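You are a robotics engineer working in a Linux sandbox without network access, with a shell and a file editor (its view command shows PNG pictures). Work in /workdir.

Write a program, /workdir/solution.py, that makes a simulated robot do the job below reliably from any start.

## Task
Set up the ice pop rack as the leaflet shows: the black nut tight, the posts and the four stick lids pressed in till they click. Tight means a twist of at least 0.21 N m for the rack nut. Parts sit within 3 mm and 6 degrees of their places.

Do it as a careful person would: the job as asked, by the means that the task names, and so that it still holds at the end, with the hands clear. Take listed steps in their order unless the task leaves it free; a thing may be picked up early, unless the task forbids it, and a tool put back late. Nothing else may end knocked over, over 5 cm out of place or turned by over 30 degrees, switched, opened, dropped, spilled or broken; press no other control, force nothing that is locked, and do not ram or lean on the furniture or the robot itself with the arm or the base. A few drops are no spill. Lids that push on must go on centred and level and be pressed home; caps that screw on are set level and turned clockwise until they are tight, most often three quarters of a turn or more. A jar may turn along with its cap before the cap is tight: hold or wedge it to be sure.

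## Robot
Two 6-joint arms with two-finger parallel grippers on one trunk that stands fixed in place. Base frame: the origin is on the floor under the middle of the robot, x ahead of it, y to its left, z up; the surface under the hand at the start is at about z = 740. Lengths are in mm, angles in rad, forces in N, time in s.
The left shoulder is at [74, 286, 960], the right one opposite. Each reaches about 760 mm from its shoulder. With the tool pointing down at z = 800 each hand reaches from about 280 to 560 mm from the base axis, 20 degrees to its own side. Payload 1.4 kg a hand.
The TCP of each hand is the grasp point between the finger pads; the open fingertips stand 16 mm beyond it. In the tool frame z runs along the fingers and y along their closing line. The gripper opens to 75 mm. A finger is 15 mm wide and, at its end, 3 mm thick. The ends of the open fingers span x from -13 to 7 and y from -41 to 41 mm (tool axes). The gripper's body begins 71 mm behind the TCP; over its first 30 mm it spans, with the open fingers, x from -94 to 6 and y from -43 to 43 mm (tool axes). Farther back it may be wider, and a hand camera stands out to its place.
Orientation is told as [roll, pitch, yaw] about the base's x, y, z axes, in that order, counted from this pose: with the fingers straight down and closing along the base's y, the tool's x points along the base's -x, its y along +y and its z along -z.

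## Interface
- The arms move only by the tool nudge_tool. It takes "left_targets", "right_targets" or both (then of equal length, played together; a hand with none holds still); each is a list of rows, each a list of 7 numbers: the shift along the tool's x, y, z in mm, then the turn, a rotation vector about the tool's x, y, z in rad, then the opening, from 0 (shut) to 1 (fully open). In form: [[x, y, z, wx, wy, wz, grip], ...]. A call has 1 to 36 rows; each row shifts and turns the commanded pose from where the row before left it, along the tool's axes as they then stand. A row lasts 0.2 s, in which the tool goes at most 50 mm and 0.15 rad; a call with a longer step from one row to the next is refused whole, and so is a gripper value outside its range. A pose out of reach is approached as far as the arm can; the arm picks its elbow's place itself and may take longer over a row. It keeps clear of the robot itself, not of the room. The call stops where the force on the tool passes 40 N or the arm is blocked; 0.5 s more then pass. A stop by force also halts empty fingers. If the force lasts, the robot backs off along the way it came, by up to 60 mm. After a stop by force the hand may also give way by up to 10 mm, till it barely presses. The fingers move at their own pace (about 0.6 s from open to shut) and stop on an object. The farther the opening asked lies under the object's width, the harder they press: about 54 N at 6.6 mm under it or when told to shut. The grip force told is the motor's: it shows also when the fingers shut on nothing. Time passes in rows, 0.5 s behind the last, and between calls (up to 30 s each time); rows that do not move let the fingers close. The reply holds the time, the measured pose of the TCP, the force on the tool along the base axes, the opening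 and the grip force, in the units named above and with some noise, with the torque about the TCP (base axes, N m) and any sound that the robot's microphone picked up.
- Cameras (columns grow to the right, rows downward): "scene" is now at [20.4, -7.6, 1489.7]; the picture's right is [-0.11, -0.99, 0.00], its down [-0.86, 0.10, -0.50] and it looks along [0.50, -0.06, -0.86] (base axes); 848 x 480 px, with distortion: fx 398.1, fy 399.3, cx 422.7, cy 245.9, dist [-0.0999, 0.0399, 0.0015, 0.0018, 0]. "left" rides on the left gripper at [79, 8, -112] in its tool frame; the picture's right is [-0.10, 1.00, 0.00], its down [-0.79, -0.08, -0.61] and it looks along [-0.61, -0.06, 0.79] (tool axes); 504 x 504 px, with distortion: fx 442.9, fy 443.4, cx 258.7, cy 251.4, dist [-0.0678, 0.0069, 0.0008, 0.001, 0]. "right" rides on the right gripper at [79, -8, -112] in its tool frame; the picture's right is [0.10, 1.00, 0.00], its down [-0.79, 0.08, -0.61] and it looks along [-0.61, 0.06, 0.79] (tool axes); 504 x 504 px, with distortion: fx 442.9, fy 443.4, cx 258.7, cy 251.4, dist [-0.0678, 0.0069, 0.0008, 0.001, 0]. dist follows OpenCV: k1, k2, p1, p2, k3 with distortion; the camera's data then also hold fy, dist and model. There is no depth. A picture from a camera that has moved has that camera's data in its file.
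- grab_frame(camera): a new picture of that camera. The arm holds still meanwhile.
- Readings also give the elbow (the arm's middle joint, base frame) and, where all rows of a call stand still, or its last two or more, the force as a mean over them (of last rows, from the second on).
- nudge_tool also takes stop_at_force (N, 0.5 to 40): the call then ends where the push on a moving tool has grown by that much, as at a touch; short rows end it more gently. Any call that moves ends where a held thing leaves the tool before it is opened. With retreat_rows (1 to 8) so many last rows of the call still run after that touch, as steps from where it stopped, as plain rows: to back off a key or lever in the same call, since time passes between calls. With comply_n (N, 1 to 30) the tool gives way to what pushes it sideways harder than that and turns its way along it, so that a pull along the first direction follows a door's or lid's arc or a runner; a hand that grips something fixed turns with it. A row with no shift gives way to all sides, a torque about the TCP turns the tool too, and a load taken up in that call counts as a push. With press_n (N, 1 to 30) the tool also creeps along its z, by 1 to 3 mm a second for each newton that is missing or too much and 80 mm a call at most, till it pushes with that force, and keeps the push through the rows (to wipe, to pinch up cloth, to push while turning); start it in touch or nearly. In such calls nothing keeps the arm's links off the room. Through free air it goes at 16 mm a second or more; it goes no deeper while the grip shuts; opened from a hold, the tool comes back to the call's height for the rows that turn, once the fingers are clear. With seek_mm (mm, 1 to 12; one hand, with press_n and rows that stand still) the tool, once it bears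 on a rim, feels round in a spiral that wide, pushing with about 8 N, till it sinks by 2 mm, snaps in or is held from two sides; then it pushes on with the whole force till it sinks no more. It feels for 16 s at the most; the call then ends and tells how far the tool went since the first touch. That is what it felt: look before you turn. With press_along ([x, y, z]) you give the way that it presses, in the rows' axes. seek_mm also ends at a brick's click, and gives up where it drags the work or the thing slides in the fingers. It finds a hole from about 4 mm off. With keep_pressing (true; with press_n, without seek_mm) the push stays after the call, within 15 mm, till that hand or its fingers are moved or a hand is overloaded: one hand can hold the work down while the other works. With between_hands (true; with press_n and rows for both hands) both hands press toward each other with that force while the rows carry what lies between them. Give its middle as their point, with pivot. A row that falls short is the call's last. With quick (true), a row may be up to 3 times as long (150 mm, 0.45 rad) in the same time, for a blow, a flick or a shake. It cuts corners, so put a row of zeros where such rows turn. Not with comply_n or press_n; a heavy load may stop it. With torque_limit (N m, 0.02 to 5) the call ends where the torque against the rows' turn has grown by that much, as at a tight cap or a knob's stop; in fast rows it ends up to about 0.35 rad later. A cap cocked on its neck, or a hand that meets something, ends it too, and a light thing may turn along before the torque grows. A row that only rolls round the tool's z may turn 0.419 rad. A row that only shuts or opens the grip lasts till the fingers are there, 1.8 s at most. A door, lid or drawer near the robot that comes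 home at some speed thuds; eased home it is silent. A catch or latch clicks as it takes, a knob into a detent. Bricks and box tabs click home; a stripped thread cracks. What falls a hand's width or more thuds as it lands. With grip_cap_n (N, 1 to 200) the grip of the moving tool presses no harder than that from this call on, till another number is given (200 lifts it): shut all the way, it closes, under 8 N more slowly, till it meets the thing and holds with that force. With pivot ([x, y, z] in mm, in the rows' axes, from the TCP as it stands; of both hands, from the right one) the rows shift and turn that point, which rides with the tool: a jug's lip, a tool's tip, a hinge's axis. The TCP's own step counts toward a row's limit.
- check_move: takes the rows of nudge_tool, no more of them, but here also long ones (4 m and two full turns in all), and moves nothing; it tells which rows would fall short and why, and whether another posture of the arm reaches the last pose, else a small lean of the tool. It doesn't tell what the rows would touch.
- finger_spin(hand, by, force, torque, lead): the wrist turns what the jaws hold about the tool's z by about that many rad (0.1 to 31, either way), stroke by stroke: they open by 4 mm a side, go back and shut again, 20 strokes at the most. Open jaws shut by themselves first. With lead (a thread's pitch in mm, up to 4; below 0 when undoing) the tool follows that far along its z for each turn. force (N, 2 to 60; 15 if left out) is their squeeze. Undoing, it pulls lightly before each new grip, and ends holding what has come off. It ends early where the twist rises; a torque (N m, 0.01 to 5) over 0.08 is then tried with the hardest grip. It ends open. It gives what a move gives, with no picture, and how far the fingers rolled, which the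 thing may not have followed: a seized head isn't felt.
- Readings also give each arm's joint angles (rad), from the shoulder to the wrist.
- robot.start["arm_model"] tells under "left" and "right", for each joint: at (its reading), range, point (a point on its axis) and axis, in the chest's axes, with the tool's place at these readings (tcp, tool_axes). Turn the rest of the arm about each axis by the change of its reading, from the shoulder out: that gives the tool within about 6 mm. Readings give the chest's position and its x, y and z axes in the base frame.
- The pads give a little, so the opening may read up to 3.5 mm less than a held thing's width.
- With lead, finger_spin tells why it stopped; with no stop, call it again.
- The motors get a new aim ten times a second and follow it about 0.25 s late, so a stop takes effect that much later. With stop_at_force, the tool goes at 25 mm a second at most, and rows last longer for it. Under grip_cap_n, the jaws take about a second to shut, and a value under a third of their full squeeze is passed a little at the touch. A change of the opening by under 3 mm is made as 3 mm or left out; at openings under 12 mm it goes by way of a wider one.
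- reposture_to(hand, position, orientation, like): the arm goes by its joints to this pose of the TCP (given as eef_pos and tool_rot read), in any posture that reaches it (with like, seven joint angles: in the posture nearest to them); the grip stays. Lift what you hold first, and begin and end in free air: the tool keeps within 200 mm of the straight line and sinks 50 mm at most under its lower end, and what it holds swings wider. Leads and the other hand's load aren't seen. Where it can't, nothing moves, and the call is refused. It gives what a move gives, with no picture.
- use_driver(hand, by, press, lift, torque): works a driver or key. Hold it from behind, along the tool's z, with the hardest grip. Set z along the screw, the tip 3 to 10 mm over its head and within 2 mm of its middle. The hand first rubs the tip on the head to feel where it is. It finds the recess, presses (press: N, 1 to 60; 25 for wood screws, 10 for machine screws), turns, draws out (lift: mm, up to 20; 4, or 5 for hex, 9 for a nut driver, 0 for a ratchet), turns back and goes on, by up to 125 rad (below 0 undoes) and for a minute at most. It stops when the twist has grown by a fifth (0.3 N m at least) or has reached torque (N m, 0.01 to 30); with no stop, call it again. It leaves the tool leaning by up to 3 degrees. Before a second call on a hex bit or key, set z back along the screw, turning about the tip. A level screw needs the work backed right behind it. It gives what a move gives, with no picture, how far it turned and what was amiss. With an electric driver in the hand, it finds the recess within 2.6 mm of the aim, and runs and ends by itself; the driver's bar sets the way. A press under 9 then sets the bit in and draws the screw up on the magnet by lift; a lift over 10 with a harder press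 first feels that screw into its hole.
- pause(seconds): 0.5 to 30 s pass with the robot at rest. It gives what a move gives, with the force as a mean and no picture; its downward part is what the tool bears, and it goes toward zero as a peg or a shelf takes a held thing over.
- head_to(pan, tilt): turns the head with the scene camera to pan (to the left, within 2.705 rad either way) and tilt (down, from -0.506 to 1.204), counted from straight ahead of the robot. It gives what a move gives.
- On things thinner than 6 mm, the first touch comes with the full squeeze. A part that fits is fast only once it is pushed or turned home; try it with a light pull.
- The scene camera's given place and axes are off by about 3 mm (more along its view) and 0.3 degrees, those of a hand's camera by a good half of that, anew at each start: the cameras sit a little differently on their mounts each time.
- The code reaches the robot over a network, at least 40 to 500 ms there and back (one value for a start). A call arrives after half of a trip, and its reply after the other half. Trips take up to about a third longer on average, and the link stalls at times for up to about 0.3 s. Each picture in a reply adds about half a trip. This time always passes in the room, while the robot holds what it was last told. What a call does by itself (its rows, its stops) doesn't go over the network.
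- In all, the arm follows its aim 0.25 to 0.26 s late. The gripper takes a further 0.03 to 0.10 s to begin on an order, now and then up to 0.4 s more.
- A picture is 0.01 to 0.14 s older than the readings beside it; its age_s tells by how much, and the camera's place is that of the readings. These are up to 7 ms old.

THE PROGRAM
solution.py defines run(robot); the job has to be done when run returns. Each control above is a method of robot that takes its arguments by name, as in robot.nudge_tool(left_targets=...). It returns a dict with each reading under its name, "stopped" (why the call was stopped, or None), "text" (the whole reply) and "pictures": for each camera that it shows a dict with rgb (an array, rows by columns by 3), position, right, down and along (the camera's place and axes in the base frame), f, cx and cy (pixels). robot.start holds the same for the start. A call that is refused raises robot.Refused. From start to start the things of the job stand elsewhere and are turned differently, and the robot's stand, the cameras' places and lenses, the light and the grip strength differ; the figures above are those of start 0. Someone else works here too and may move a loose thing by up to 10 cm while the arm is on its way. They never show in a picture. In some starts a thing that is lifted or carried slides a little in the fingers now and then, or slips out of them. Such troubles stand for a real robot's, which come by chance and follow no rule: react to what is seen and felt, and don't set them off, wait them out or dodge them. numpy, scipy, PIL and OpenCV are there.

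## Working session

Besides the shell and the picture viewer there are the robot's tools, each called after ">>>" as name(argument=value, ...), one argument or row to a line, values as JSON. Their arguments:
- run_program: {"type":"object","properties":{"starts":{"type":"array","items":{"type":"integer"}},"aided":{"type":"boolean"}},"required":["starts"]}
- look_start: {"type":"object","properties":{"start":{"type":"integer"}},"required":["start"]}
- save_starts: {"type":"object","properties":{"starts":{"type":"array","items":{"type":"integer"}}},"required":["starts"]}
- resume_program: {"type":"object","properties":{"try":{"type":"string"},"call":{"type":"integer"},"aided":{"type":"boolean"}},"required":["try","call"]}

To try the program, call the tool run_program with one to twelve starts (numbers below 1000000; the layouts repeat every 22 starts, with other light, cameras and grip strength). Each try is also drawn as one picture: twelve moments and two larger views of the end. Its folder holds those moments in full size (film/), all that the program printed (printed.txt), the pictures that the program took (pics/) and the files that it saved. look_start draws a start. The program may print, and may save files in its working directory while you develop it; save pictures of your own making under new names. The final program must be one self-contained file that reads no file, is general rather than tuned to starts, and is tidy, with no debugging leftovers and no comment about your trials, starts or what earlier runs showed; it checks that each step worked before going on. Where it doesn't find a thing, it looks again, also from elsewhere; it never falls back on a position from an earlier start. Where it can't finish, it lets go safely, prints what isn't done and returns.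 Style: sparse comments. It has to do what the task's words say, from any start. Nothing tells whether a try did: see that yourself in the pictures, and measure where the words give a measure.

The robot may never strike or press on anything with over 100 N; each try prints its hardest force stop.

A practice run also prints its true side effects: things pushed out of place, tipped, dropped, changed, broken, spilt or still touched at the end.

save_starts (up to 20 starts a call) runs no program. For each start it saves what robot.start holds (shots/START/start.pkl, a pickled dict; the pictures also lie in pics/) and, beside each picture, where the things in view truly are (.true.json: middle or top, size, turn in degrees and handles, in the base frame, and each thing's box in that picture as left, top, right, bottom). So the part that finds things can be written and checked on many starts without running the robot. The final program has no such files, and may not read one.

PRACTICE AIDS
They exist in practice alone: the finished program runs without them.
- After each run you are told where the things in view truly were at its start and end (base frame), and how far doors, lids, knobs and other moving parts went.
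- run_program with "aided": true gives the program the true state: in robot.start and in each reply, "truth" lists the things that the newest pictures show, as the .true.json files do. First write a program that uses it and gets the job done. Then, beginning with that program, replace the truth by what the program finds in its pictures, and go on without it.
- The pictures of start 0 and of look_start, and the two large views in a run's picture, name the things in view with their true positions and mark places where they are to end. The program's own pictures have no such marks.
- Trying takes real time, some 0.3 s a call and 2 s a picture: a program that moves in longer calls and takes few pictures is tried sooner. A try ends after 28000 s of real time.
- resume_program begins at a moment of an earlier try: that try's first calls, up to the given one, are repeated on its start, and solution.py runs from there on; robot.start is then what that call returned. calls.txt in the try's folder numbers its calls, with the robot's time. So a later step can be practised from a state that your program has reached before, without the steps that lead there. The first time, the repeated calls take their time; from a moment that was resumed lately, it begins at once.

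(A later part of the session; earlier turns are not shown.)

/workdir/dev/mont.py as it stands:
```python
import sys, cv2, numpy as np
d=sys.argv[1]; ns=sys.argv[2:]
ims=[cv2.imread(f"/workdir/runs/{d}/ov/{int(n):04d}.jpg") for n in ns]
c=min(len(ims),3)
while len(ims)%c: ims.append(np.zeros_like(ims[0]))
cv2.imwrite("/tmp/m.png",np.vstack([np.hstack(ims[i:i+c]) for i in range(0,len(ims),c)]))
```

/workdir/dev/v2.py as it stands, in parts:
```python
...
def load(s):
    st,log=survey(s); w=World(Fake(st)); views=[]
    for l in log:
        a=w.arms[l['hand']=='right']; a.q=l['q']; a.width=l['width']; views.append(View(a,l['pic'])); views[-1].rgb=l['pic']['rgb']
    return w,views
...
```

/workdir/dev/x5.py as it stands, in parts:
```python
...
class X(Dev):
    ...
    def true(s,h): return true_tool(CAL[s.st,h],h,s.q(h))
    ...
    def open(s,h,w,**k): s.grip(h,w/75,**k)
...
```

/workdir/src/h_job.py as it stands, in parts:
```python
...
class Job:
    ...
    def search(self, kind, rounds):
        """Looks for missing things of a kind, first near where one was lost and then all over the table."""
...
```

```bash
cd /workdir/runs; awk '$1>=26 && $1<=79' 013_start1/log.txt | sed -E 's/ +/ /g' | cut -c1-170; awk '$1>=524 && $1<=612' 013_start1/log.txt | sed -E 's/ +/ /g' | grep -vE "^[0-9]+ [0-9.]+ - r 1 " | cut -c1-170;  awk '$1>=415 && $1<=432' 013_start2/log.txt | sed -E 's/ +/ /g' | cut -c1-170
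```

```text
 26 0.0 look 0.1s
 26 0.0 found base[427.5 -45.9 792.9] l0
 26 0.0 found mold board[429.4 268.9 754.9] l0
 26 0.0 found lid board[ 432.4 -362.7 773.1] l0
 26 0.0 found plate[561.8 -45.9 756.5] l0
 26 0.0 found plate rest[561.8 -45.9 747. ] l0
 26 0.0 found nut[313.5 417.5 751. ] l0
 26 0.0 found round mold[297. 161.9 786.3] l0
 26 0.0 found round mold[444.7 396.5 783.3] l0
 26 0.0 found flat mold[384.2 390. 785. ] l0
 26 0.0 found flat mold[629.5 220.3 781.2] l0
 26 0.0 found round lid[ 267.8 -246. 763.3] l110
 26 0.0 found round lid[ 441.3 -482.4 763.9] l109
 26 0.0 found flat lid[ 551.6 -235.2 761.9] l108
 26 0.0 found flat lid[ 343. -263.5 759.9] l106
 26 0.0 found post[349.4 268.2 793.2] l0
 26 0.0 found post[349. 318.2 793.2] l0
 26 0.0 STATE [] cpu 21
 26 0.0 J.make_room
 26 0.0 J.install post
 26 0.0 J.pick post[349. 318.2 793.2] l0 left w18 pitch40 skew0 cost2.3
 27 88.7 - r 12 at [ 210.5 -491.4 982.2] lag [0.4 0.5 1.1] [-0.1 0. 0.2] F [ 0.9 -1.1 0.7] Tz 0.00 w 75.0 
 28 92.7 - l 16 at [318.2 350.3 848.6] lag [-0.4 -1.4 1. ] [ 0.1 -0.2 -0.1] F [ 0.2 -1.2 0.1] Tz 0.03 w 75.0 
 29 0.0 look 0.7s plate 0.69 d1.6; mold board 0.75 d0.5; flat mold 0.84 d0.6; round mold 0.80 d1.8; post 0.70 d0.5; post 0.70 d0.6; BAD base 0.35/0.31 round lid 0.46/0.47
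 30 95.4 - l 1 at [317.2 349.9 847.4] lag [-0.3 -0.8 1. ] [ 0.1 -0.2 0. ] F [-0.7 -0.2 -0.9] Tz 0.02 w 31.3 grip_c=200 
 31 97.3 - l 6 at [337.4 330.4 820.9] lag [-1. -0.9 -0.8] [ 0.2 0.2 -0. ] F [-0.7 0.4 0.8] Tz 0.00 w 31.3 
 32 98.2 - l 1 at [336.3 329.5 818.3] lag [-0.8 0.1 -0.1] [-0. 0.3 0.2] F [-0.1 0.6 -0.8] Tz -0.02 w 31.3 
 33 100.1 - l 6 at [345.4 322.1 803.3] lag [-0.5 -0.7 0.2] [0.3 0.2 0.3] F [0.2 0. 1.3] Tz -0.01 w 31.3 stop_a=10 
 34 101.2 - l 1 at [345.4 321.4 802.8] lag [-0.5 0. 0.7] [0.3 0.1 0.1] F [-2.4 -0.2 3.6] Tz 0.01 w 16.5 grip_c=200 
 35 102.8 - l 4 at [344.9 322. 827.7] lag [-0.3 -0.5 0. ] [0. 0. 0.1] F [ 0. -0.2 -0.9] Tz 0.00 w 16.5 held [348.2 317.7 774.4] 
 36 0.0 look 0.6s base 0.58 d1.9; plate 0.82 d1.9; mold board 0.74 d1.7; lid board 0.72 d1.4; flat mold 0.66 d1.6; flat mold 0.80 d3.5; flat lid 0.68 d3.9; round lid 0.71
 36 0.0 J.put post[350. 317.4 817.9] l1 left w18 pitch40 skew0 cost2.3
 37 107.7 - l 16 at [ 429.6 -181.4 826. ] lag [-3. -1.6 -1.4] [-0.2 -0.1 0.4] F [-1.6 0.6 -0.4] Tz 0.01 w 16.3 held [ 430.8 -186.3 772.4] 
 37 107.7 J.lower left base[ 427.9 -188. 752.5] l0 False
 38 0.0 look 0.5s lid board 0.80 d1.2; flat lid 0.85 d1.5; flat lid 0.86 d1.6; post 0.79 d1.2;
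 39 109.9 - l 3 at [ 424.6 -182.5 817.2] lag [-1.4 -1.6 -0.6] [ 0.1 -0.2 0.2] F [ 1.3 -0.9 3.3] Tz 0.00 w 16.3 held [ 425.7 -187.5 762.5] 
 40 110.9 - l 1 at [ 425.3 -182.9 817.5] lag [-0.1 -2. 0.6] [ 0.2 -0.3 0.1] F [-1.1 1.4 -0.2] Tz -0.02 w 16.3 held [ 426.5 -187.7 762.7] 
 41 111.8 - l 1 at [ 427.1 -184.6 819.2] lag [-0.6 -0.7 0.1] [ 0.4 -0.2 -0.2] F [-1.7 1.8 -0.9] Tz 0.00 w 16.3 held [ 428.4 -189.6 764.4] 
 42 112.8 - l 1 at [ 426.2 -183.4 817.7] lag [-0.1 -0.6 1.2] [ 0.1 -0.3 -0. ] F [ 2.2 -1.7 2. ] Tz -0.01 w 16.3 held [ 427.4 -187.9 762.9] 
 43 114.7 - l 4 at [ 425.9 -183.3 817.1] lag [0. 0. 0.] [0. 0. 0.] F [ 2.1 -0.7 3.8] Tz 0.01 w 16.3 held [ 427.1 -188. 762.3] stop_a=10 stopped in row 4 (left hand): the 
 44 115.6 - l 1 at [ 425.7 -183.8 817.1] lag [ 0.1 -0.1 1.2] [-0.1 -0. -0.1] F [0.7 0.3 0.9] Tz -0.04 w 16.3 held [ 427.2 -188.2 762.3] 
 45 0.0 look 0.3s lid board 0.69 d2.5; flat lid 0.82 d2.5; flat lid 0.88 d2.5; post 0.76 d0.4;
 46 117.2 - l 1 at [ 427.2 -182.7 818.2] lag [-0.2 0.1 1.9] [-0.4 0.3 -0. ] F [-0.4 0.6 -0.5] Tz 0.03 w 16.3 held [ 428.6 -186.9 763. ] 
 47 118.1 - l 1 at [ 427.5 -182.7 818.1] lag [ 0.1 -0.3 2.9] [-0.5 0.3 -0. ] F [-2.2 1.7 -0.3] Tz 0.00 w 16.3 held [ 428.8 -187.2 762.9] 
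 48 119.0 - l 1 at [ 428. -182.9 819.6] lag [-0.1 -0.6 2.4] [-0.3 0.4 -0.1] F [ 1.6 -2.4 -0.2] Tz 0.00 w 16.3 held [ 429.4 -187.6 764.5] 
 49 120.8 - l 5 at [ 427.8 -184. 813.4] lag [-0.2 0.2 -2. ] [ 0.2 0.3 -0.1] F [-3.2 3.3 4.5] Tz -0.01 w 16.3 held [ 428.9 -189. 758.3] stop_a=10 
 50 122.2 - l 3 at [ 427.4 -184.1 813.1] lag [ 0.2 0.2 -4.2] [ 0.3 0.2 -0.1] F [-2.1 2.4 7.8] Tz 0.03 w 16.3 held [ 428.5 -189.3 758. ] stop_a=10 
 50 122.2 !! SETBACK the post sticks on its way in
 51 124.7 - l 9 at [ 426.4 -184.2 902.6] lag [ 0.5 -0. 3. ] [-0.3 0.4 0. ] F [-2.1 2.7 -2.4] Tz -0.03 w 16.3 held [ 427.4 -189.3 847.5] 
 52 0.0 look 0.4s lid board 0.84 d1.6; flat lid 0.88 d1.7; flat lid 0.90 d1.5; round lid 0.74 d1.6; post 0.70 d0.2;
 52 0.0 J.put post[ 428.3 -189.2 892. ] l1 left w18 pitch40 skew0 cost2.3
 53 127.7 - l 8 at [ 424. -184.9 822.8] lag [-0. -1. 3.3] [-0.3 0. 0.4] F [-1.8 3.2 -0.5] Tz 0.01 w 16.3 held [ 427.9 -186.8 767.6] 
 53 127.7 J.lower left base[ 427.8 -188.1 752.4] l0 False
 54 0.0 look 0.4s base 0.88 d1.1; plate 0.83 d1.4; lid board 0.86 d1.2; flat lid 0.84 d1.4; post 0.72 d0.2;
 55 129.8 - l 3 at [ 422.7 -186.3 817.9] lag [ 0. -0.6 4.8] [-0.7 0.2 0.2] F [ 1. -1.3 -0.7] Tz 0.01 w 16.3 held [ 426.8 -188.2 763. ] 
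 56 130.7 - l 1 at [ 423.1 -186.4 818.5] lag [-0. -0.9 5.2] [-0.5 0.3 0.1] F [ 1.2 -1.4 -2. ] Tz -0.04 w 16.3 held [ 427.3 -188.8 763.6] 
 57 132.4 - l 5 at [ 424.4 -186.7 814. ] lag [-1.2 -1. 0.1] [-0.4 0.4 -0. ] F [-1.8 3.9 3.7] Tz 0.02 w 16.3 held [ 428.5 -189. 759.1] stop_a=10 
 58 133.8 - l 3 at [ 425.7 -187.5 816.7] lag [-1.4 -0.1 2.6] [-0.4 0.4 0. ] F [-1.3 1. -0.1] Tz -0.02 w 16.3 held [ 429.9 -189.8 761.8] 
 59 0.0 look 0.4s base 0.87 d1.1; plate 0.81 d1.5; lid board 0.84 d1.5; flat lid 0.81 d1.8; post 0.75 d0.1;
 60 135.8 - l 3 at [ 422.9 -185.4 816.3] lag [-1. 0.1 4.7] [-0.4 0.4 -0. ] F [ 1.1 -3.4 -0.6] Tz -0.02 w 16.3 held [ 427. -187.7 761.5] 
 61 136.8 - l 1 at [ 422.7 -184.4 818.8] lag [-0.2 -1.1 4.7] [-0.5 0.2 -0. ] F [-1.1 2.1 -0.5] Tz -0.02 w 16.3 held [ 426.7 -186.6 764. ] 
 62 137.7 - l 1 at [ 423.1 -185.4 819.7] lag [ 0.3 -1.3 3.8] [-0.2 0.3 -0. ] F [-0.1 0.7 -0.8] Tz -0.02 w 16.3 held [ 427.3 -187.9 764.9] 
 63 138.6 - l 1 at [ 424.5 -186.9 820.7] lag [-0.7 0. 1.9] [-0.1 0.4 -0. ] F [-1.2 2.3 -0.1] Tz -0.05 w 16.3 held [ 428.6 -189.3 765.8] 
 64 140.4 - l 5 at [ 423.6 -186. 809.6] lag [-0.6 0.4 1.1] [-0.1 0.3 0. ] F [-0.2 -1.6 -0.6] Tz 0.00 w 16.3 held [ 427.6 -188.4 754.7] stop_a=10 
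 65 141.8 - l 3 at [ 424.2 -185.8 807.2] lag [-1.2 0.1 1. ] [ 0.1 0.4 -0. ] F [ 1.1 -1.7 -0.8] Tz 0.00 w 16.3 held [ 428.2 -188.4 752.4] stop_a=10 
 66 142.7 - l 1 at [ 424.6 -185.5 806.6] lag [-1. -0.4 2.5] [-0.2 0.3 -0.1] F [-0.7 1.4 -0.5] Tz 0.00 w 16.3 held [ 428.6 -188. 751.8] 
 67 144.1 - l 1 at [ 425.6 -186. 807.5] lag [-2. 0.1 1.6] [-0.1 0.4 -0.1] F [-1.4 1.3 0.3] Tz -0.02 w 25.3 held [ 429.7 -188.6 752.7] grip_c=200 
 68 146.1 - l 6 at [ 393.6 -168.1 851.2] lag [-1.9 1.1 4.3] [-0.1 0.3 0.2] F [ 0.8 -2.1 -0.3] Tz -0.04 w 25.3 
 68 146.1 J.pick post[ 427.1 -189. 793.7] l0 right w18 pitch10 skew0 cost0.0
 69 152.7 - l 23 at [207. 490.5 977.1] lag [-1.1 -1.2 3.4] [-0.3 0.4 -0.1] F [0.2 0.5 0.5] Tz -0.01 w 75.0 
 70 155.9 - r 12 at [ 414.9 -185.5 864.6] lag [ 0.7 -0.5 0.4] [-0.4 0.2 0.1] F [0.2 0.9 0. ] Tz 0.01 w 75.0 
 71 0.0 look 0.4s base 0.86 d0.8; plate 0.69 d1.2; lid board 0.81 d1.4; flat lid 0.86 d1.4; post 0.68 d1.8;
 72 157.7 - r 1 at [ 415. -184.9 862.9] lag [ 0.5 -0.5 1.1] [-0.2 0. -0. ] F [0.2 0.6 0.2] Tz 0.01 w 32.1 grip_c=200 
 73 159.0 - r 3 at [ 415.2 -185.6 865.9] lag [0.1 0. 1.1] [-0.4 -0.2 -0. ] F [ 1.3 -0.3 0. ] Tz 0.00 w 32.1 
 74 161.0 - r 6 at [ 421.8 -186.3 828.2] lag [ 0.5 -0.8 -0.4] [-0.3 0. 0.1] F [ 0.3 -0.7 1. ] Tz -0.01 w 32.1 
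 75 161.9 - r 1 at [ 422.3 -187. 826.6] lag [ 0.3 -1. -0.3] [-0.2 0.2 0.3] F [ 0.3 -0.6 0.7] Tz 0.04 w 32.1 
 76 163.8 - r 6 at [ 426. -190.4 809.2] lag [-0. 1.1 -2.6] [-0. -0. 0.2] F [-0.3 -0.3 0.2] Tz -0.01 w 32.1 stop_a=10 
 77 164.9 - r 1 at [ 426.3 -188.7 808.4] lag [-0.3 -0.6 -1.8] [-0.2 0. 0.1] F [-0.1 1.7 0.6] Tz 0.00 w 16.6 grip_c=200 
 78 166.3 - r 3 at [ 426.6 -189.8 816.3] lag [0. 0. 1.7] [-0.2 0.1 0.4] F [-0.1 -0.6 -1.2] Tz 0.00 w 16.6 held [ 427.8 -190.5 759.1] 
 79 0.0 look 0.4s base 0.88 d0.8; plate 0.61 d0.8; lid board 0.87 d1.1; post 0.60 d0.7;
 79 0.0 J.put post[ 427.4 -189.6 802.2] l0 right w18 pitch10 skew0 cost0.0
 79 0.0 J.lower right base[ 427.1 -188.8 752.5] l0 True
524 0.0 look 0.4s base 0.69 d0.6; mold board 0.84 d1.5; flat lid 0.80 d1.8;
524 0.0 STATE [('flat lid', -103.0)] cpu 91
524 0.0 J.install flat lid
524 0.0 J.pick flat lid[ 341.8 -264.3 758.4] l106 right w10 pitch140 skew0 cost11.5
525 974.0 - r 17 at [ 311.6 -317.2 822.5] lag [ 1.9 0.9 -1.3] [-0.1 -0.3 0.1] F [ 0.4 -0.1 -0.7] Tz -0.03 w 74.7 
526 0.0 look 0.2s base 0.62 d2.1; mold board 0.78 d3.2; lid board 0.86 d0.9; flat lid 0.85 d0.9;
528 977.9 - r 6 at [ 323.7 -295.8 787.8] lag [ 1.7 0.4 -1.6] [-0.4 0.2 -0.3] F [0.4 0. 0.2] Tz 0.04 w 24.3 
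530 980.8 - r 6 at [ 328.1 -286.6 773.1] lag [ 2.6 0.1 -2.9] [-0.3 -0. -0.1] F [0.5 0.1 1.3] Tz 0.02 w 24.3 stop_a=10 
532 983.4 - r 4 at [ 328.6 -289.5 798.7] lag [ 1.3 2.5 -1.9] [-0.2 -0. 0. ] F [ 1.2 0. -0.9] Tz -0.01 w 8.8 held [ 341.7 -266.5 784.2] 
533 0.0 look 0.3s mold board 0.67 d1.8; lid board 0.82 d0.4; flat lid 0.96 d0.6;
533 0.0 J.put flat lid[ 342.1 -266.6 784.4] l107 right w10 pitch140 skew0 cost11.5
534 991.3 - r 32 at [ 306.6 -491.8 789.6] lag [ 1.5 0.7 -1.3] [-0.3 0.1 -0.5] F [ 0.4 0.6 -0.2] Tz 0.01 w 8.8 held [ 293.5 -514. 774.8] 
534 991.3 J.lower right table[ 294.8 -513.2 758.5] l108 False
535 0.0 look 0.2s flat lid 0.95 d0.1;
536 993.1 - r 3 at [ 306.2 -491. 782. ] lag [ 2.6 1.3 -1.9] [-0.1 0. -0.3] F [0.5 0.1 1. ] Tz 0.02 w 8.8 held [ 292.8 -513. 767.2] 
539 996.7 - r 5 at [ 307.6 -491.3 774.8] lag [ 1.8 1.3 -5. ] [ 0.1 -0.2 -0.4] F [0.6 1.6 5.9] Tz -0.02 w 8.8 held [ 294.4 -513.4 760. ] stop_a=10 
542 1000.7 - r 6 at [ 323.2 -464.4 824.2] lag [2.5 1.8 0.2] [-0. 0. -0.3] F [-1. 0.8 0.1] Tz 0.00 w 17.8 
542 1000.7 J.pick flat lid[ 294.7 -513.4 758.4] l108 right w18 pitch80 skew0 cost4.5
543 1004.3 - r 11 at [ 265.5 -563.9 813.7] lag [ 1.2 1.9 -0.1] [ 0.4 -0. -0. ] F [0.2 1.5 1.1] Tz 0.00 w 74.8 
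544 0.0 look 0.2s flat lid 0.89 d1.9;
546 1007.3 - r 3 at [ 268.4 -561. 816.9] lag [1. 1.4 0.3] [-0.4 -0.1 -0.2] F [ 0.1 -0.5 -0.3] Tz 0.01 w 32.1 
547 1009.2 - r 6 at [ 275.7 -544.9 782.5] lag [ 1.8 1.7 -0.7] [-0.2 -0.1 -0.5] F [-0.4 0.4 0.4] Tz 0.00 w 32.1 
551 1014.0 - r 6 at [ 278.6 -535.6 763.4] lag [ 2. 0.8 -1.4] [-0.1 -0.2 -0.1] F [-0.4 0. -0.1] Tz 0.03 w 32.1 stop_a=10 
553 1016.7 - r 4 at [ 278.2 -535. 786.5] lag [0.9 1.4 0.4] [0.1 0. 0.1] F [-0.7 -0.3 -1. ] Tz 0.00 w 15.8 held [ 292.1 -511.1 783.4] 
554 0.0 look 0.2s flat lid 0.69 d1.8;
554 0.0 J.put flat lid[ 293. -510.2 783.4] l107 right w18 pitch80 skew0 cost4.5
555 1020.5 - r 27 at [ 407. -497.2 833.8] lag [0. 0. 0.] [0. 0. 0.] F [ 1. -0.6 -1. ] Tz -0.04 w 0.0 held [ 406.5 -474.7 814.8] stopped in row 13 (right hand): the held t
555 1020.5 !! SETBACK the right arm was stopped: stopped in row 13 (right hand): the held thing left the tool; the commanded pose is now the measured one
555 1020.5 J.let_go right
555 1020.5 W.lose flat lid[ 406.6 -475. 814.9] l63
556 1021.7 J.install flat lid
556 1021.7 J.scan (39, 3) 2
557 1024.6 - r 10 at [ 322.2 -440.5 916.1] lag [ 1.2 0.9 -0.2] [-0.2 0.2 0.1] F [-0.5 -0.5 -0.1] Tz -0.01 w 75.0 
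558 0.0 look 0.1s lid board 0.81 d0.3;
559 1031.2 - r 27 at [ 377.1 -459.5 915. ] lag [ 0.4 -1.3 0.7] [-0.3 -0.1 0.3] F [ 0. -0.2 1. ] Tz -0.03 w 75.0 
560 0.0 look 0.1s lid board 0.57 d1.2;
560 0.0 J.pick flat lid[ 499.9 -467.2 759.6] l107 right w10 pitch120 skew0 cost11.5
561 1038.2 - r 18 at [ 469.8 -446.1 832.4] lag [-0.5 -0.5 -0.1] [ 0.3 0. -0.2] F [-1. 0.2 0.1] Tz 0.01 w 75.0 
562 0.0 look 0.2s lid board 0.87 d1.5; flat lid 0.84 d2.4;
564 1042.0 - r 6 at [ 475.5 -450.7 794.2] lag [ 0.4 -1.2 -1.9] [-0.2 0.2 0.2] F [-0.8 0.2 0.3] Tz 0.00 w 23.8 
568 1046.7 - r 6 at [ 480.4 -453.9 775.4] lag [-0.1 -1. -1.4] [ 0. -0.1 0.1] F [-1.1 0. 0.9] Tz 0.01 w 23.8 stop_a=10 
570 1049.5 - r 4 at [ 479.7 -453.6 799.2] lag [ 0.9 -0.6 1.7] [-0.1 -0.2 -0.1] F [-0.2 0. -1. ] Tz 0.01 w 8.8 held [ 498.7 -466.6 783. ] 
571 0.0 look 0.2s lid board 0.85 d0.6; flat lid 0.88 d0.9;
571 0.0 J.put flat lid[ 498.9 -466.8 782.6] l107 right w10 pitch120 skew0 cost11.5
572 1053.5 - r 14 at [ 351.6 -493.4 791.8] lag [-0.2 -0.9 -0.9] [-0.2 0.1 -0.1] F [-0.4 -0.5 -1. ] Tz 0.01 w 8.8 held [ 340.3 -512.4 774.4] 
572 1053.5 J.lower right table[ 340. -513.3 758.5] l108 False
573 0.0 look 0.2s flat lid 0.89 d0.1;
574 1055.3 - r 3 at [ 351.5 -494. 784.5] lag [-1. -0.6 -1.3] [-0.1 0.2 -0.1] F [-0.2 0.3 0.7] Tz -0.02 w 8.8 held [ 340.1 -513.1 767.1] 
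575 1057.0 - r 5 at [ 351.4 -494.3 775.3] lag [-1.1 -0.5 -2.6] [0.1 0. 0.1] F [0.3 1.3 6.1] Tz -0.02 w 8.8 held [ 339.9 -513.4 757.9] stop_a=10 
578 1061.0 - r 6 at [ 356.1 -482. 832. ] lag [ 1. -1.1 0.3] [-0.2 0.2 0. ] F [ 1.2 -0.8 -0.6] Tz 0.00 w 17.8 
578 1061.0 J.pick flat lid[ 339.9 -513.6 758.4] l108 right w18 pitch80 skew0 cost4.5
579 1063.9 - r 8 at [ 309.5 -563.3 814.7] lag [ 2.3 1.1 -1.1] [ 0.2 -0.2 0.4] F [0. 0.5 0.6] Tz -0.03 w 75.0 
580 0.0 look 0.2s flat lid 0.91 d1.0;
582 1067.0 - r 3 at [ 314.4 -559.3 815.2] lag [ 0.3 -0.3 -0.4] [-0.3 0.1 -0.1] F [ 1. -1.9 -0.4] Tz 0.00 w 31.6 
583 1069.0 - r 6 at [ 321.4 -545.1 781.2] lag [ 0.8 0. -1. ] [ 0. 0. -0.1] F [-0.5 -0.9 0.8] Tz 0.04 w 31.6 
584 1070.9 - r 6 at [ 325.7 -537.4 762.2] lag [ 1.4 0.3 -0.6] [ 0.3 -0. -0.1] F [-0.8 1.7 -0.2] Tz 0.02 w 31.6 stop_a=10 
586 1074.0 - r 4 at [ 327.3 -539. 784.7] lag [-0.1 1. 1.5] [-0.1 -0. -0.1] F [-0.5 0.9 -0.7] Tz 0.02 w 15.6 held [ 341.9 -514.2 782. ] 
587 0.0 look 0.2s flat lid 0.69 d1.4;
587 0.0 J.put flat lid[ 342.8 -513.5 781.8] l106 right w18 pitch80 skew0 cost4.5
588 1080.7 - r 27 at [ 469.2 -406.3 892.8] lag [0.9 1.3 1.2] [-0.3 -0.4 0.2] F [-0.2 -0.6 0.1] Tz -0.03 w 15.6 held [ 478.7 -400.7 864.7] 
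588 1080.7 J.lower right lid board[ 479.8 -399.5 804.9] l0 False
589 0.0 look 0.2s flat lid 0.68 d0.3;
590 1082.6 - r 3 at [ 470.4 -403.9 887.2] lag [0.6 0.1 0.9] [-0.2 -0.5 0.1] F [-0.8 -0.1 0.8] Tz -0.03 w 15.6 held [ 479.8 -398.5 859. ] 
592 1085.5 - r 5 at [ 470.8 -405.3 880.3] lag [-0.3 0.3 -2.6] [ 0. 0.2 -0.1] F [-0.6 -0.7 1.1] Tz -0.06 w 15.6 held [ 480.5 -399.8 852.1] stop_a=10 
593 1087.0 - r 11 at [ 469.7 -404.2 877.8] lag [0. 0. 0.] [0. 0. 0.] F [-0.6 1.1 -0.4] Tz 0.06 w 15.6 held [ 479.4 -398.6 849.7] stop_a=10 stopped in row 4 (right hand): 
593 1087.0 !! SETBACK the flat lid sticks on its way in
594 1089.3 - r 8 at [ 472. -404.1 968.2] lag [-2. -0.1 0.3] [-0. -0.4 0.6] F [ 0.4 0.1 -0.9] Tz 0.01 w 15.6 held [ 481.7 -398.5 940.1] 
595 0.0 look 0.2s flat lid 0.68 d0.2;
595 0.0 J.put flat lid[ 481.9 -398.2 940.7] l0 right w18 pitch80 skew0 cost4.5
596 1091.6 - r 5 at [ 374.7 -405.3 895.7] lag [-0.4 -0.5 -1.7] [ 0. -0.8 0.8] F [ 0.1 -0.9 -1.5] Tz 0.00 w 15.6 held [ 383.9 -399.8 867.6] 
596 1091.6 J.lower right lid board[ 383.8 -400.1 804.9] l0 False
597 0.0 look 0.2s flat lid 0.66 d0.3;
598 1093.5 - r 3 at [ 374. -406. 886.6] lag [-0.5 0. -1.6] [ 0.2 -0.7 0.9] F [0.1 0.2 0.8] Tz -0.04 w 15.6 held [ 383.4 -400.6 858.6] 
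599 1095.2 - r 5 at [ 373.8 -406.1 877. ] lag [ 0. 0.7 -1.7] [ 0.3 -0.7 1. ] F [-0.7 -0.4 0.7] Tz 0.00 w 15.6 held [ 383.1 -400.7 848.9] stop_a=10 
600 1098.2 - r 11 at [ 372.8 -405.5 831.5] lag [ 0.4 0.6 -1.5] [-0. -0.3 0.8] F [-0.9 0.6 1.8] Tz -0.05 w 15.6 held [ 382.4 -399.8 803.5] stop_a=10 
603 1102.2 - r 6 at [ 322.2 -437.8 842.9] lag [-1.1 1.3 -2.5] [-0.1 -0.6 0.9] F [-0.2 1. -0.3] Tz 0.04 w 25.6 
603 1102.2 J.pick flat lid[ 383.8 -400.1 805.2] l0 right w6 pitch10 skew0 cost0.0
604 1108.1 - r 24 at [ 377.7 -389.4 900.2] lag [-0.2 -0. -1.5] [-0.2 -0.4 0.7] F [-1.3 0. 0.6] Tz -0.01 w 75.0 
605 0.0 look 0.2s lid board 0.85 d1.1; flat lid 0.85 d2.2;
607 1111.3 - r 3 at [ 379.2 -387.1 897.4] lag [ 0.5 -0.1 -1.6] [-0.3 -0.6 0.6] F [0.2 0.2 0.4] Tz 0.04 w 20.2 
608 1113.2 - r 6 at [ 382.3 -393.3 858.8] lag [ 0.4 -0.3 -2.3] [-0.2 -0.3 0.7] F [-0.1 1. 0.7] Tz -0.01 w 20.2 
609 1115.1 - r 6 at [ 383.3 -397. 837.1] lag [ 0.9 -0.4 -1.2] [ 0. -0.2 0.9] F [-1.5 1.1 0.2] Tz -0.03 w 20.2 stop_a=10 
611 1118.6 - r 8 at [ 384.3 -397.5 901.5] lag [ 0.1 0.2 -0.7] [-0.2 -0.5 0.8] F [ 0.1 0.1 -0.9] Tz -0.03 w 7.0 held [ 385.2 -400.3 868.5] 
612 0.0 look 0.2s lid board 0.82 d1.2; flat lid 0.95 d1.2;
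612 0.0 J.put flat lid[ 385.7 -400.2 870.3] l2 right w6 pitch10 skew0 cost0.0
415 0.0 look 0.3s base 0.79 d1.9; mold board 0.73 d2.3; round lid 0.81 d2.4;
415 0.0 STATE [('round lid', 54.0)] cpu 72
415 0.0 J.install flat lid
415 0.0 J.pick flat lid[ 445.4 -285. 758.5] l106 right w10 pitch70 skew0 cost11.8
416 814.9 - r 20 at [ 427.6 -276.1 819.7] lag [ 0.3 -2.3 -0.1] [-0.1 -0.3 -0.1] F [0.9 0.1 0. ] Tz -0.04 w 75.0 
417 0.0 look 0.2s lid board 0.80 d1.6; flat lid 0.89 d1.7; flat lid 0.92 d1.7;
418 816.4 - r 1 at [ 427.1 -275.4 819.4] lag [ 0.6 -2.4 0.2] [-0.1 -0.5 -0.1] F [ 0. -0.3 -0.2] Tz -0.03 w 24.2 grip_c=200 
419 817.3 - r 1 at [ 428. -278. 819.] lag [ 0.5 -2.7 0.8] [-0.1 -0.3 -0.2] F [0.6 0.3 0. ] Tz 0.01 w 24.2 
420 819.1 - r 6 at [ 449.2 -287. 787.6] lag [ 1.3 -2.5 0.7] [-0.1 -0.4 -0. ] F [-0.9 0.4 0.9] Tz -0.04 w 24.2 
421 821.0 - r 6 at [ 461.9 -290.6 771.7] lag [ 0.5 -2.6 0.1] [-0.3 -0.4 0. ] F [ 0. -0.7 0.8] Tz -0.01 w 24.2 stop_a=10 
422 822.1 - r 1 at [ 462.4 -291.2 770.7] lag [-0. -2. 1.1] [-0.2 -0.5 -0.2] F [-0.7 0.4 0.7] Tz 0.00 w 8.9 grip_c=200 
423 823.6 - r 4 at [ 463.6 -291.9 794.9] lag [ 0.1 -1.9 1.4] [-0.2 -0.3 -0. ] F [ 0. 0.6 -0.1] Tz 0.00 w 8.9 held [ 446.8 -285.8 782.8] 
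424 0.0 look 0.3s lid board 0.75 d0.6; flat lid 0.94 d0.3; flat lid 0.67 d0.7;
424 0.0 J.put flat lid[ 446.6 -285.5 782.4] l107 right w10 pitch70 skew0 cost11.8
425 825.9 - r 16 at [ 408.9 -296. 868.2] lag [0. 0. 0.] [0. 0. 0.] F [-1.1 -0.1 0. ] Tz 0.04 w 0.0 held [ 392.4 -289.1 856.4] stopped in row 6 (right hand): the held thin
425 825.9 !! SETBACK the right arm was stopped: stopped in row 6 (right hand): the held thing left the tool; the commanded pose is now the measured one
425 825.9 J.let_go right
425 825.9 W.lose flat lid[ 392.2 -289. 856.3] l106
426 827.0 - r 1 at [ 408.9 -295.8 868.2] lag [ 0. -0.2 0. ] [-0. 0. 0.1] F [-0.9 0.3 -0.7] Tz -0.01 w 14.0 grip_c=200 
426 827.0 J.install flat lid
426 827.0 J.scan (40, 3) 2
427 831.6 - r 19 at [ 300.7 -308.4 965.7] lag [-0.3 -0.2 0.1] [-0.2 0. 0.4] F [-0.5 0.1 -0.8] Tz 0.01 w 75.0 
428 0.0 look 0.2s lid board 0.83 d1.8;
429 837.1 - r 22 at [ 405.8 -239.9 927.7] lag [-0.8 0.2 0.4] [ 0.1 0.1 -0.2] F [-2.8 0.5 -0.6] Tz -0.02 w 75.0 
430 0.0 look 0.5s base 0.78 d0.6; BAD lid board 0.34/0.42
430 0.0 J.pick flat lid[ 401.8 -286.1 758.9] l106 right w18 pitch70 skew0 cost7.5
431 846.9 - r 14 at [ 334.3 -261.7 808. ] lag [-0.6 -0.1 -0.6] [-0.1 0.2 0.1] F [-0.1 0. 1.1] Tz 0.02 w 75.0 
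432 0.0 look 0.3s lid board 0.80 d0.7; flat lid 0.88 d0.6;
```

```bash
cd /workdir/runs; grep found 013_start2/log.txt | cut -c1-80; awk '$1>=122 && $1<=135' 013_start2/log.txt | sed -E 's/ +/ /g' | cut -c1-170;  awk '$1>=305 && $1<=316' 013_start2/log.txt | sed -E 's/ +/ /g' | cut -c1-220; python - <<'E'
import json,glob
for f in sorted(glob.glob('/workdir/shots/2/pics/*scene*.true.json')):
    for t in json.load(open(f)): print(t) if ('nut' in str(t) or 'lid' in str(t)) else 0
E
cd ..; python dev/mont.py 013_start2 125 127 307 287 
```

```text
 26   0.0  found base[419.2 -48.9 793. ] l0
 26   0.0  found mold board[427.4 264.6 754.9] l0
 26   0.0  found lid board[ 486.  -373.7  773. ] l0
 26   0.0  found plate[559.2  -6.3 756.4] l0
 26   0.0  found plate rest[559.2  -6.3 746.9] l0
 26   0.0  found nut[423.3 399.7 748.3] l0
 26   0.0  found round mold[299.2  17.5 784.6] l0
 26   0.0  found round mold[293.6 178.6 783.1] l0
 26   0.0  found flat mold[552.6 413.2 782.2] l0
 26   0.0  found flat mold[450.7 154.7 784.3] l0
 26   0.0  found round lid[ 626.2 -383.4  755.8] l70
 26   0.0  found round lid[ 393.7 -486.8  764.4] l109
 26   0.0  found flat lid[ 444.5 -284.3  760. ] l106
 26   0.0  found flat lid[ 570.1 -470.5  758. ] l107
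 26   0.0  found post[347.4 265.  793.3] l0
 26   0.0  found post[347.7 315.  793.3] l0
122 0.0 look 0.4s plate 0.68 d1.4; flat lid 0.81 d0.8;
122 0.0 STATE [('plate', 0.0)] cpu 41
122 0.0 J.install nut
122 0.0 J.pick nut[421.8 398. 750.7] l0 left w29 pitch20 skew0 cost0.1
123 225.6 - r 13 at [ 205.9 -475.3 977.4] lag [-0.3 0.6 0.1] [-0.2 -0.4 0.3] F [-0.1 0.5 -1.4] Tz 0.01 w 75.0 
124 229.5 - l 16 at [406.5 416.6 819.5] lag [ 1.5 0.2 -0.7] [-0.1 -0.3 -0.2] F [-0.2 0.4 0.5] Tz 0.02 w 74.6 
125 0.0 look 0.4s mold board 0.75 d1.6; flat mold 0.75 d2.4; nut 0.62 d1.6;
125 0.0 W.lose nut[422.3 398.1 750.5] l0
125 0.0 !! SETBACK the nut lies otherwise than expected
125 0.0 J.install nut
125 0.0 J.pick nut[422.5 397.9 750.1] l0 left w29 pitch20 skew0 cost0.1
126 233.2 - l 8 at [398.4 401. 818.5] lag [1.2 0.8 0.4] [0. 0. 0.2] F [ 0.8 1.4 -0.4] Tz -0.02 w 74.6 
127 0.0 look 0.2s mold board 0.81 d0.8; flat mold 0.81 d1.4; nut 0.62 d0.9;
128 234.8 - l 1 at [399. 402.1 819. ] lag [ 0.5 0.2 -0.2] [-0.1 0. 0.2] F [ 0. -1.2 -0.6] Tz -0.04 w 42.6 grip_c=200 
129 236.7 - l 6 at [411.7 399.5 781.7] lag [ 1.8 0.5 -0.7] [ 0.1 -0.1 -0. ] F [-0.8 -0.6 0.7] Tz 0.01 w 42.6 
130 237.7 - l 1 at [413.7 399.9 780.9] lag [ 1.2 0.2 -0.2] [ 0.1 -0.1 -0.1] F [ 2.8 0.1 -0.3] Tz 0.01 w 42.6 
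131 239.6 - l 6 at [419.1 398.5 762.8] lag [ 1.9 0.3 -0.5] [0. 0.1 0.2] F [-0.9 -0.8 0.6] Tz -0.04 w 42.6 stop_a=10 
132 241.2 - l 1 at [419.6 398.7 762.6] lag [ 1.4 0.1 -0.4] [ 0. -0. 0.2] F [-1.4 -0.4 0.2] Tz -0.02 w 28.6 grip_c=200 
133 242.6 - l 4 at [419.6 398.6 785.9] lag [1.3 0.3 1.5] [ 0.1 -0.2 -0. ] F [ 0. 0.5 -0.9] Tz 0.00 w 28.6 held [422.5 398. 762.5] 
134 0.0 look 0.2s mold board 0.80 d0.3; nut 0.82 d0.8;
134 0.0 J.put nut[422.6 397.4 773.9] l1 left w29 pitch20 skew0 cost0.1
135 247.2 - l 17 at [415.9 -46.2 878.4] lag [0.8 0.7 0.5] [ 0.1 0.1 -0. ] F [-1.7 1.7 0.9] Tz -0.02 w 28.6 held [417.2 -49.4 855.6] 
135 247.2 J.lower left base[418. -48.6 840. ] l0 False
305 624.8 - l 1 at [422.6 59.2 854.2] lag [ 0.3 -0.9 3.3] [-0.3 0.1 -0.2] F [ 0.7 0. -0.5] Tz 0.00 w 55.0 held [422.8 54.6 764.2] grip_c=200 
306 626.6 - l 6 at [424.3 98. 900.1] lag [-0.7 -1.4 3. ] [-0.6 -0.4 -0. ] F [0.7 0. 0.1] Tz 0.02 w 55.0 
307 0.0 W.lose round lid[ 395.7 -488.3 763.1] l109
307 0.0 look 0.6s base 0.73 d1.9; lid board 0.72 d2.5; flat mold 0.79 d2.7; flat lid 0.97 d2.3; round lid 0.70 d2.8; BAD round lid 0.49/0.34
307 0.0 STATE [('flat mold', -103.0)] cpu 58
307 0.0 J.install round lid
307 0.0 J.scan (40, 3) 2
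308 632.5 - l 21 at [201.1 501.5 979.1] lag [-1.4 -1.3 1.2] [-0.3 0.4 0.3] F [0.5 0.7 0.7] Tz -0.01 w 75.0 
309 636.2 - r 15 at [ 252.8 -507.2 1031.3] lag [-1.3 -1.1 -0.3] [-0.3 -0. 0. ] F [ 0.6 -0.3 -0.6] Tz 0.01 w 75.0 
310 0.0 look 0.3s lid board 0.78 d1.1; flat lid 0.75 d0.5; round lid 0.79 d1.4;
311 639.0 - r 8 at [ 292.7 -418.2 974.1] lag [-1.3 -0.5 -0.2] [-0. -0.1 -0.5] F [-1.2 1.4 -1.5] Tz 0.02 w 75.0 
312 0.0 look 0.3s lid board 0.80 d0.5; flat lid 0.79 d0.4; flat lid 0.72 d0.6; round lid 0.77 d0.6;
312 0.0 J.pick round lid[ 627.2 -383.2 757.3] l71 right w14 pitch10 skew0 cost2.1
313 646.7 - r 14 at [ 568. -462.2 806.1] lag [-0.3 -2.3 1.1] [ 0.1 -0.2 -0.2] F [0.4 0.5 0.4] Tz 0.04 w 75.0 
314 0.0 look 0.4s lid board 0.75 d1.2; flat lid 0.71 d1.5; round lid 0.81 d1.2;
315 648.6 - r 1 at [ 567.3 -461. 805.3] lag [-0.4 -2.6 1.2] [ 0.1 -0.2 -0.2] F [ 0.3 0.1 -0.3] Tz -0.01 w 28.3 grip_c=200 
316 649.4 - r 1 at [ 568.5 -465.5 807.5] lag [-1.1 -1.8 0.9] [-0. -0.4 -0.2] F [-2.8 2.6 -0.1] Tz -0.02 w 28.3 [ WARN:0@0.040] global loadsave.cpp:275 findDecoder imread_('/workdir/runs/013_start2/ov/0287.jpg'): can't open/read file: check file path/integrity
Traceback (most recent call last):
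  File "/workdir/dev/mont.py", line 6, in <module>
    cv2.imwrite("/tmp/m.png",np.vstack([np.hstack(ims[i:i+c]) for i in range(0,len(ims),c)]))
                                        ~~~~~~~~~^^^^^^^^^^^^
ValueError: all the input arrays must have same number of dimensions, but the array at index 0 has 1 dimension(s) and the array at index 1 has 3 dimension(s)
```

```bash
cd /workdir; cat > dev/held.py <<'E'
import sys,re
for d in sys.argv[1:]:
    print("==",d); cur=None; out=[]
    for l in open(f"/workdir/runs/{d}/log.txt"):
        m=re.search(r"J.pick (\D+)\[.*\] l(\d+) (\w+) (w\d+ pitch\d+ skew\d)",l)
        if m:
            if cur: print(cur[1]," ".join(out))
            cur=(m[1],f"{l.split()[0]} {m[1]} l{m[2]} {m[3][0]} {m[4]}"); out=[]; held=False; continue
        if not cur: continue
        if " - " in l:
            held="held" in l
            if held and not out: out.append("w"+re.search(r" w ([\d.]+)",l)[1])
        if " look " in l and held:
            ms=re.findall(cur[0]+r" ([\d.]+) d([\d.]+)",l)
            out.append("|".join(x[1] for x in ms) or "-")
        if "SETBACK" in l: out.append("!"+l.split("SETBACK")[1].strip()[-22:])
        if "snap" in l: out.append("SNAP")
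    print(cur[1]," ".join(out))
E
python dev/held.py 013_start{0,1,2,3}
```

```text
== 013_start0
26 post l0 r w18 pitch30 skew0 w16.8 1.9|1.6 0.4 0.3 SNAP
54 post l0 l w18 pitch10 skew0 w16.6 0.7 0.6 SNAP
80 plate l0 r w23 pitch25 skew0 w20.8 1.6 0.3 0.1
107 nut l0 r w29 pitch10 skew0 w28.8 1.6 0.3
193 round mold l0 l w40 pitch20 skew0 w38.2 0.5 0.2
214 round mold l0 r w40 pitch10 skew0 w38.7 0.3 0.2
236 flat mold l0 r w47 pitch60 skew0 w45.0 1.1 0.2|2.5
256 flat mold l0 l w47 pitch70 skew0 w45.1 0.8 0.4
279 round lid l110 r w14 pitch90 skew0 w12.5 0.9 0.3 - ! no longer in the hand
379 round lid l111 r w6 pitch150 skew0 w4.7 0.7 0.2
399 round lid l110 l w14 pitch60 skew0 w12.4 1.5 0.8 0.4 0.2 !und lid does not go in 0.7 1.0 0.4 0.9 SNAP !und lid does not go in !ound lid was not found !ound lid was not found !ound lid was not found !ound lid was not found !ound lid was not found !ound lid was not found !ound lid was not found !ound lid was not found
== 013_start1
26 post l0 l w18 pitch40 skew0 w16.5 1.5|0.2 1.2 0.4 !t sticks on its way in 0.2 0.2 0.1
68 post l0 r w18 pitch10 skew0 w16.6 0.7 SNAP
93 post l0 l w18 pitch10 skew0 w16.6 1.3 0.2 SNAP
122 plate l0 l w23 pitch25 skew0 w20.8 0.6
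148 nut l0 l w29 pitch20 skew0 w28.9 0.8 0.2 0.2
246 round mold l0 r w40 pitch20 skew0 w38.7 0.6|1.3 0.3
266 round mold l0 l w40 pitch30 skew0 w38.5 0.6
288 flat mold l0 l w47 pitch40 skew0 w45.1 1.9|1.6
308 flat mold l0 l w30 pitch30 skew0 w29.1 0.9 0.7
331 round lid l109 r w14 pitch60 skew0 w12.4 1.8 - -
354 round lid l0 r w14 pitch20 skew0 w12.6 1.5 0.4 SNAP
383 round lid l110 r w6 pitch90 skew0 w5.0 0.5 0.1
401 round lid l110 r w14 pitch60 skew0 w12.3 0.4 0.3 0.3
425 round lid l0 r w14 pitch10 skew0 w12.4 0.2 0.1 SNAP
454 flat lid l107 r w10 pitch90 skew0 w8.8 1.2 0.1
472 flat lid l108 r w18 pitch80 skew0 w15.6 2.0 0.2
491 flat lid l0 r w6 pitch30 skew0 w7.0 0.4 0.1 0.4 SNAP
524 flat lid l106 r w10 pitch140 skew0 w8.8 0.6 0.1
542 flat lid l108 r w18 pitch80 skew0 w15.8 1.8 !s now the measured one
560 flat lid l107 r w10 pitch120 skew0 w8.8 0.9 0.1
578 flat lid l108 r w18 pitch80 skew0 w15.6 1.4 0.3 !d sticks on its way in 0.2 0.3
603 flat lid l0 r w6 pitch10 skew0 w7.0 1.2 0.2 0.3 SNAP
== 013_start2
26 post l0 l w18 pitch40 skew0 w16.9 0.9|1.6 0.7 0.2
49 post l0 r w18 pitch10 skew0 w16.6 1.1 SNAP
73 post l0 l w18 pitch10 skew0 w16.6 1.2 0.2 SNAP
99 plate l0 r w23 pitch25 skew0 w20.6 1.0 0.5 1.3
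122 nut l0 l w29 pitch20 skew0 !therwise than expected
125 nut l0 l w29 pitch20 skew0 w28.6 0.8 0.2
227 round mold l0 r w40 pitch20 skew0 w38.2 0.6 0.4
245 round mold l0 r w40 pitch10 skew0 w38.8 1.5 0.5
265 flat mold l0 r w47 pitch40 skew0 w45.0 1.3|0.7 1.2
285 flat mold l0 l w47 pitch40 skew0 w45.0 2.3 1.0
312 round lid l71 r w14 pitch10 skew0 w12.4 1.4 0.3 0.1
335 round lid l0 l w14 pitch20 skew0 w12.7 1.4 0.1 SNAP
365 round lid l110 r w14 pitch70 skew0 w12.4 3.1 1.1 0.8
387 round lid l0 r w14 pitch10 skew0 w12.6 1.3 0.1 SNAP
415 flat lid l106 r w10 pitch70 skew0 w8.9 0.3|0.7 !s now the measured one
430 flat lid l106 r w18 pitch70 skew0 w15.5 1.8|1.7 1.1|1.2
446 flat lid l0 r w18 pitch20 skew0 w15.6 0.7|6.0 1.6 1.3 !lat lid does not click 1.2 3.3 1.3 SNAP
497 flat lid l107 r w10 pitch140 skew0 w8.8 0.5 0.3
514 flat lid l108 r w18 pitch80 skew0 w15.5 0.7 0.1
532 flat lid l0 r w18 pitch10 skew0 w15.6 7.1 1.3 3.1 !lat lid does not click 3.0 1.6 0.5 SNAP
== 013_start3
26 flat lid l108 l w10 pitch100 skew0 w9.0 1.2 0.2
45 post l0 l w18 pitch30 skew0 w16.8 1.2 0.8 0.2 SNAP
79 post l0 l w18 pitch10 skew0 w16.8 0.8 0.4 SNAP
102 plate l0 l w23 pitch25 skew0 w20.8 1.1 0.4 2.3 6.0
136 nut l0 l w29 pitch20 skew0 w28.3 - 0.7
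217 round mold l0 r w40 pitch10 skew0 w37.8 0.7 0.2
237 round mold l0 l w40 pitch10 skew0 w38.9 0.7 0.3
258 flat mold l0 r w47 pitch10 skew0 w45.0 0.9 0.1
277 flat mold l0 l w47 pitch10 skew0 w45.0 1.3 0.4
298 round lid l110 r w14 pitch60 skew0 w12.4 - 1.6 0.3
322 round lid l0 l w14 pitch10 skew0 w12.4 1.1 0.0 SNAP
352 round lid l99 r w6 pitch110 skew0 w5.0 - -
372 round lid l110 r w14 pitch60 skew0 w12.3 1.0 - -
393 round lid l0 r w14 pitch10 skew0 w12.6 1.1 0.3 SNAP
420 flat lid l107 l w18 pitch80 skew0 w15.6 0.4 0.1 0.2
445 flat lid l0 r w18 pitch20 skew0 w16.9 0.2 0.3 0.2 SNAP
472 flat lid l107 r w10 pitch60 skew0 w8.8 0.5 0.1
489 flat lid l108 r w18 pitch80 skew0 w15.6 1.1 0.2
508 flat lid l0 r w18 pitch20 skew0 w15.8 6.6 1.3 1.5 !lat lid does not click 2.8 2.3 0.7 SNAP
```

```bash
cd /workdir; python dev/mont.py 013_start2 448 455 457 462 478 480 485 497 541
```

```text
(no output)
```

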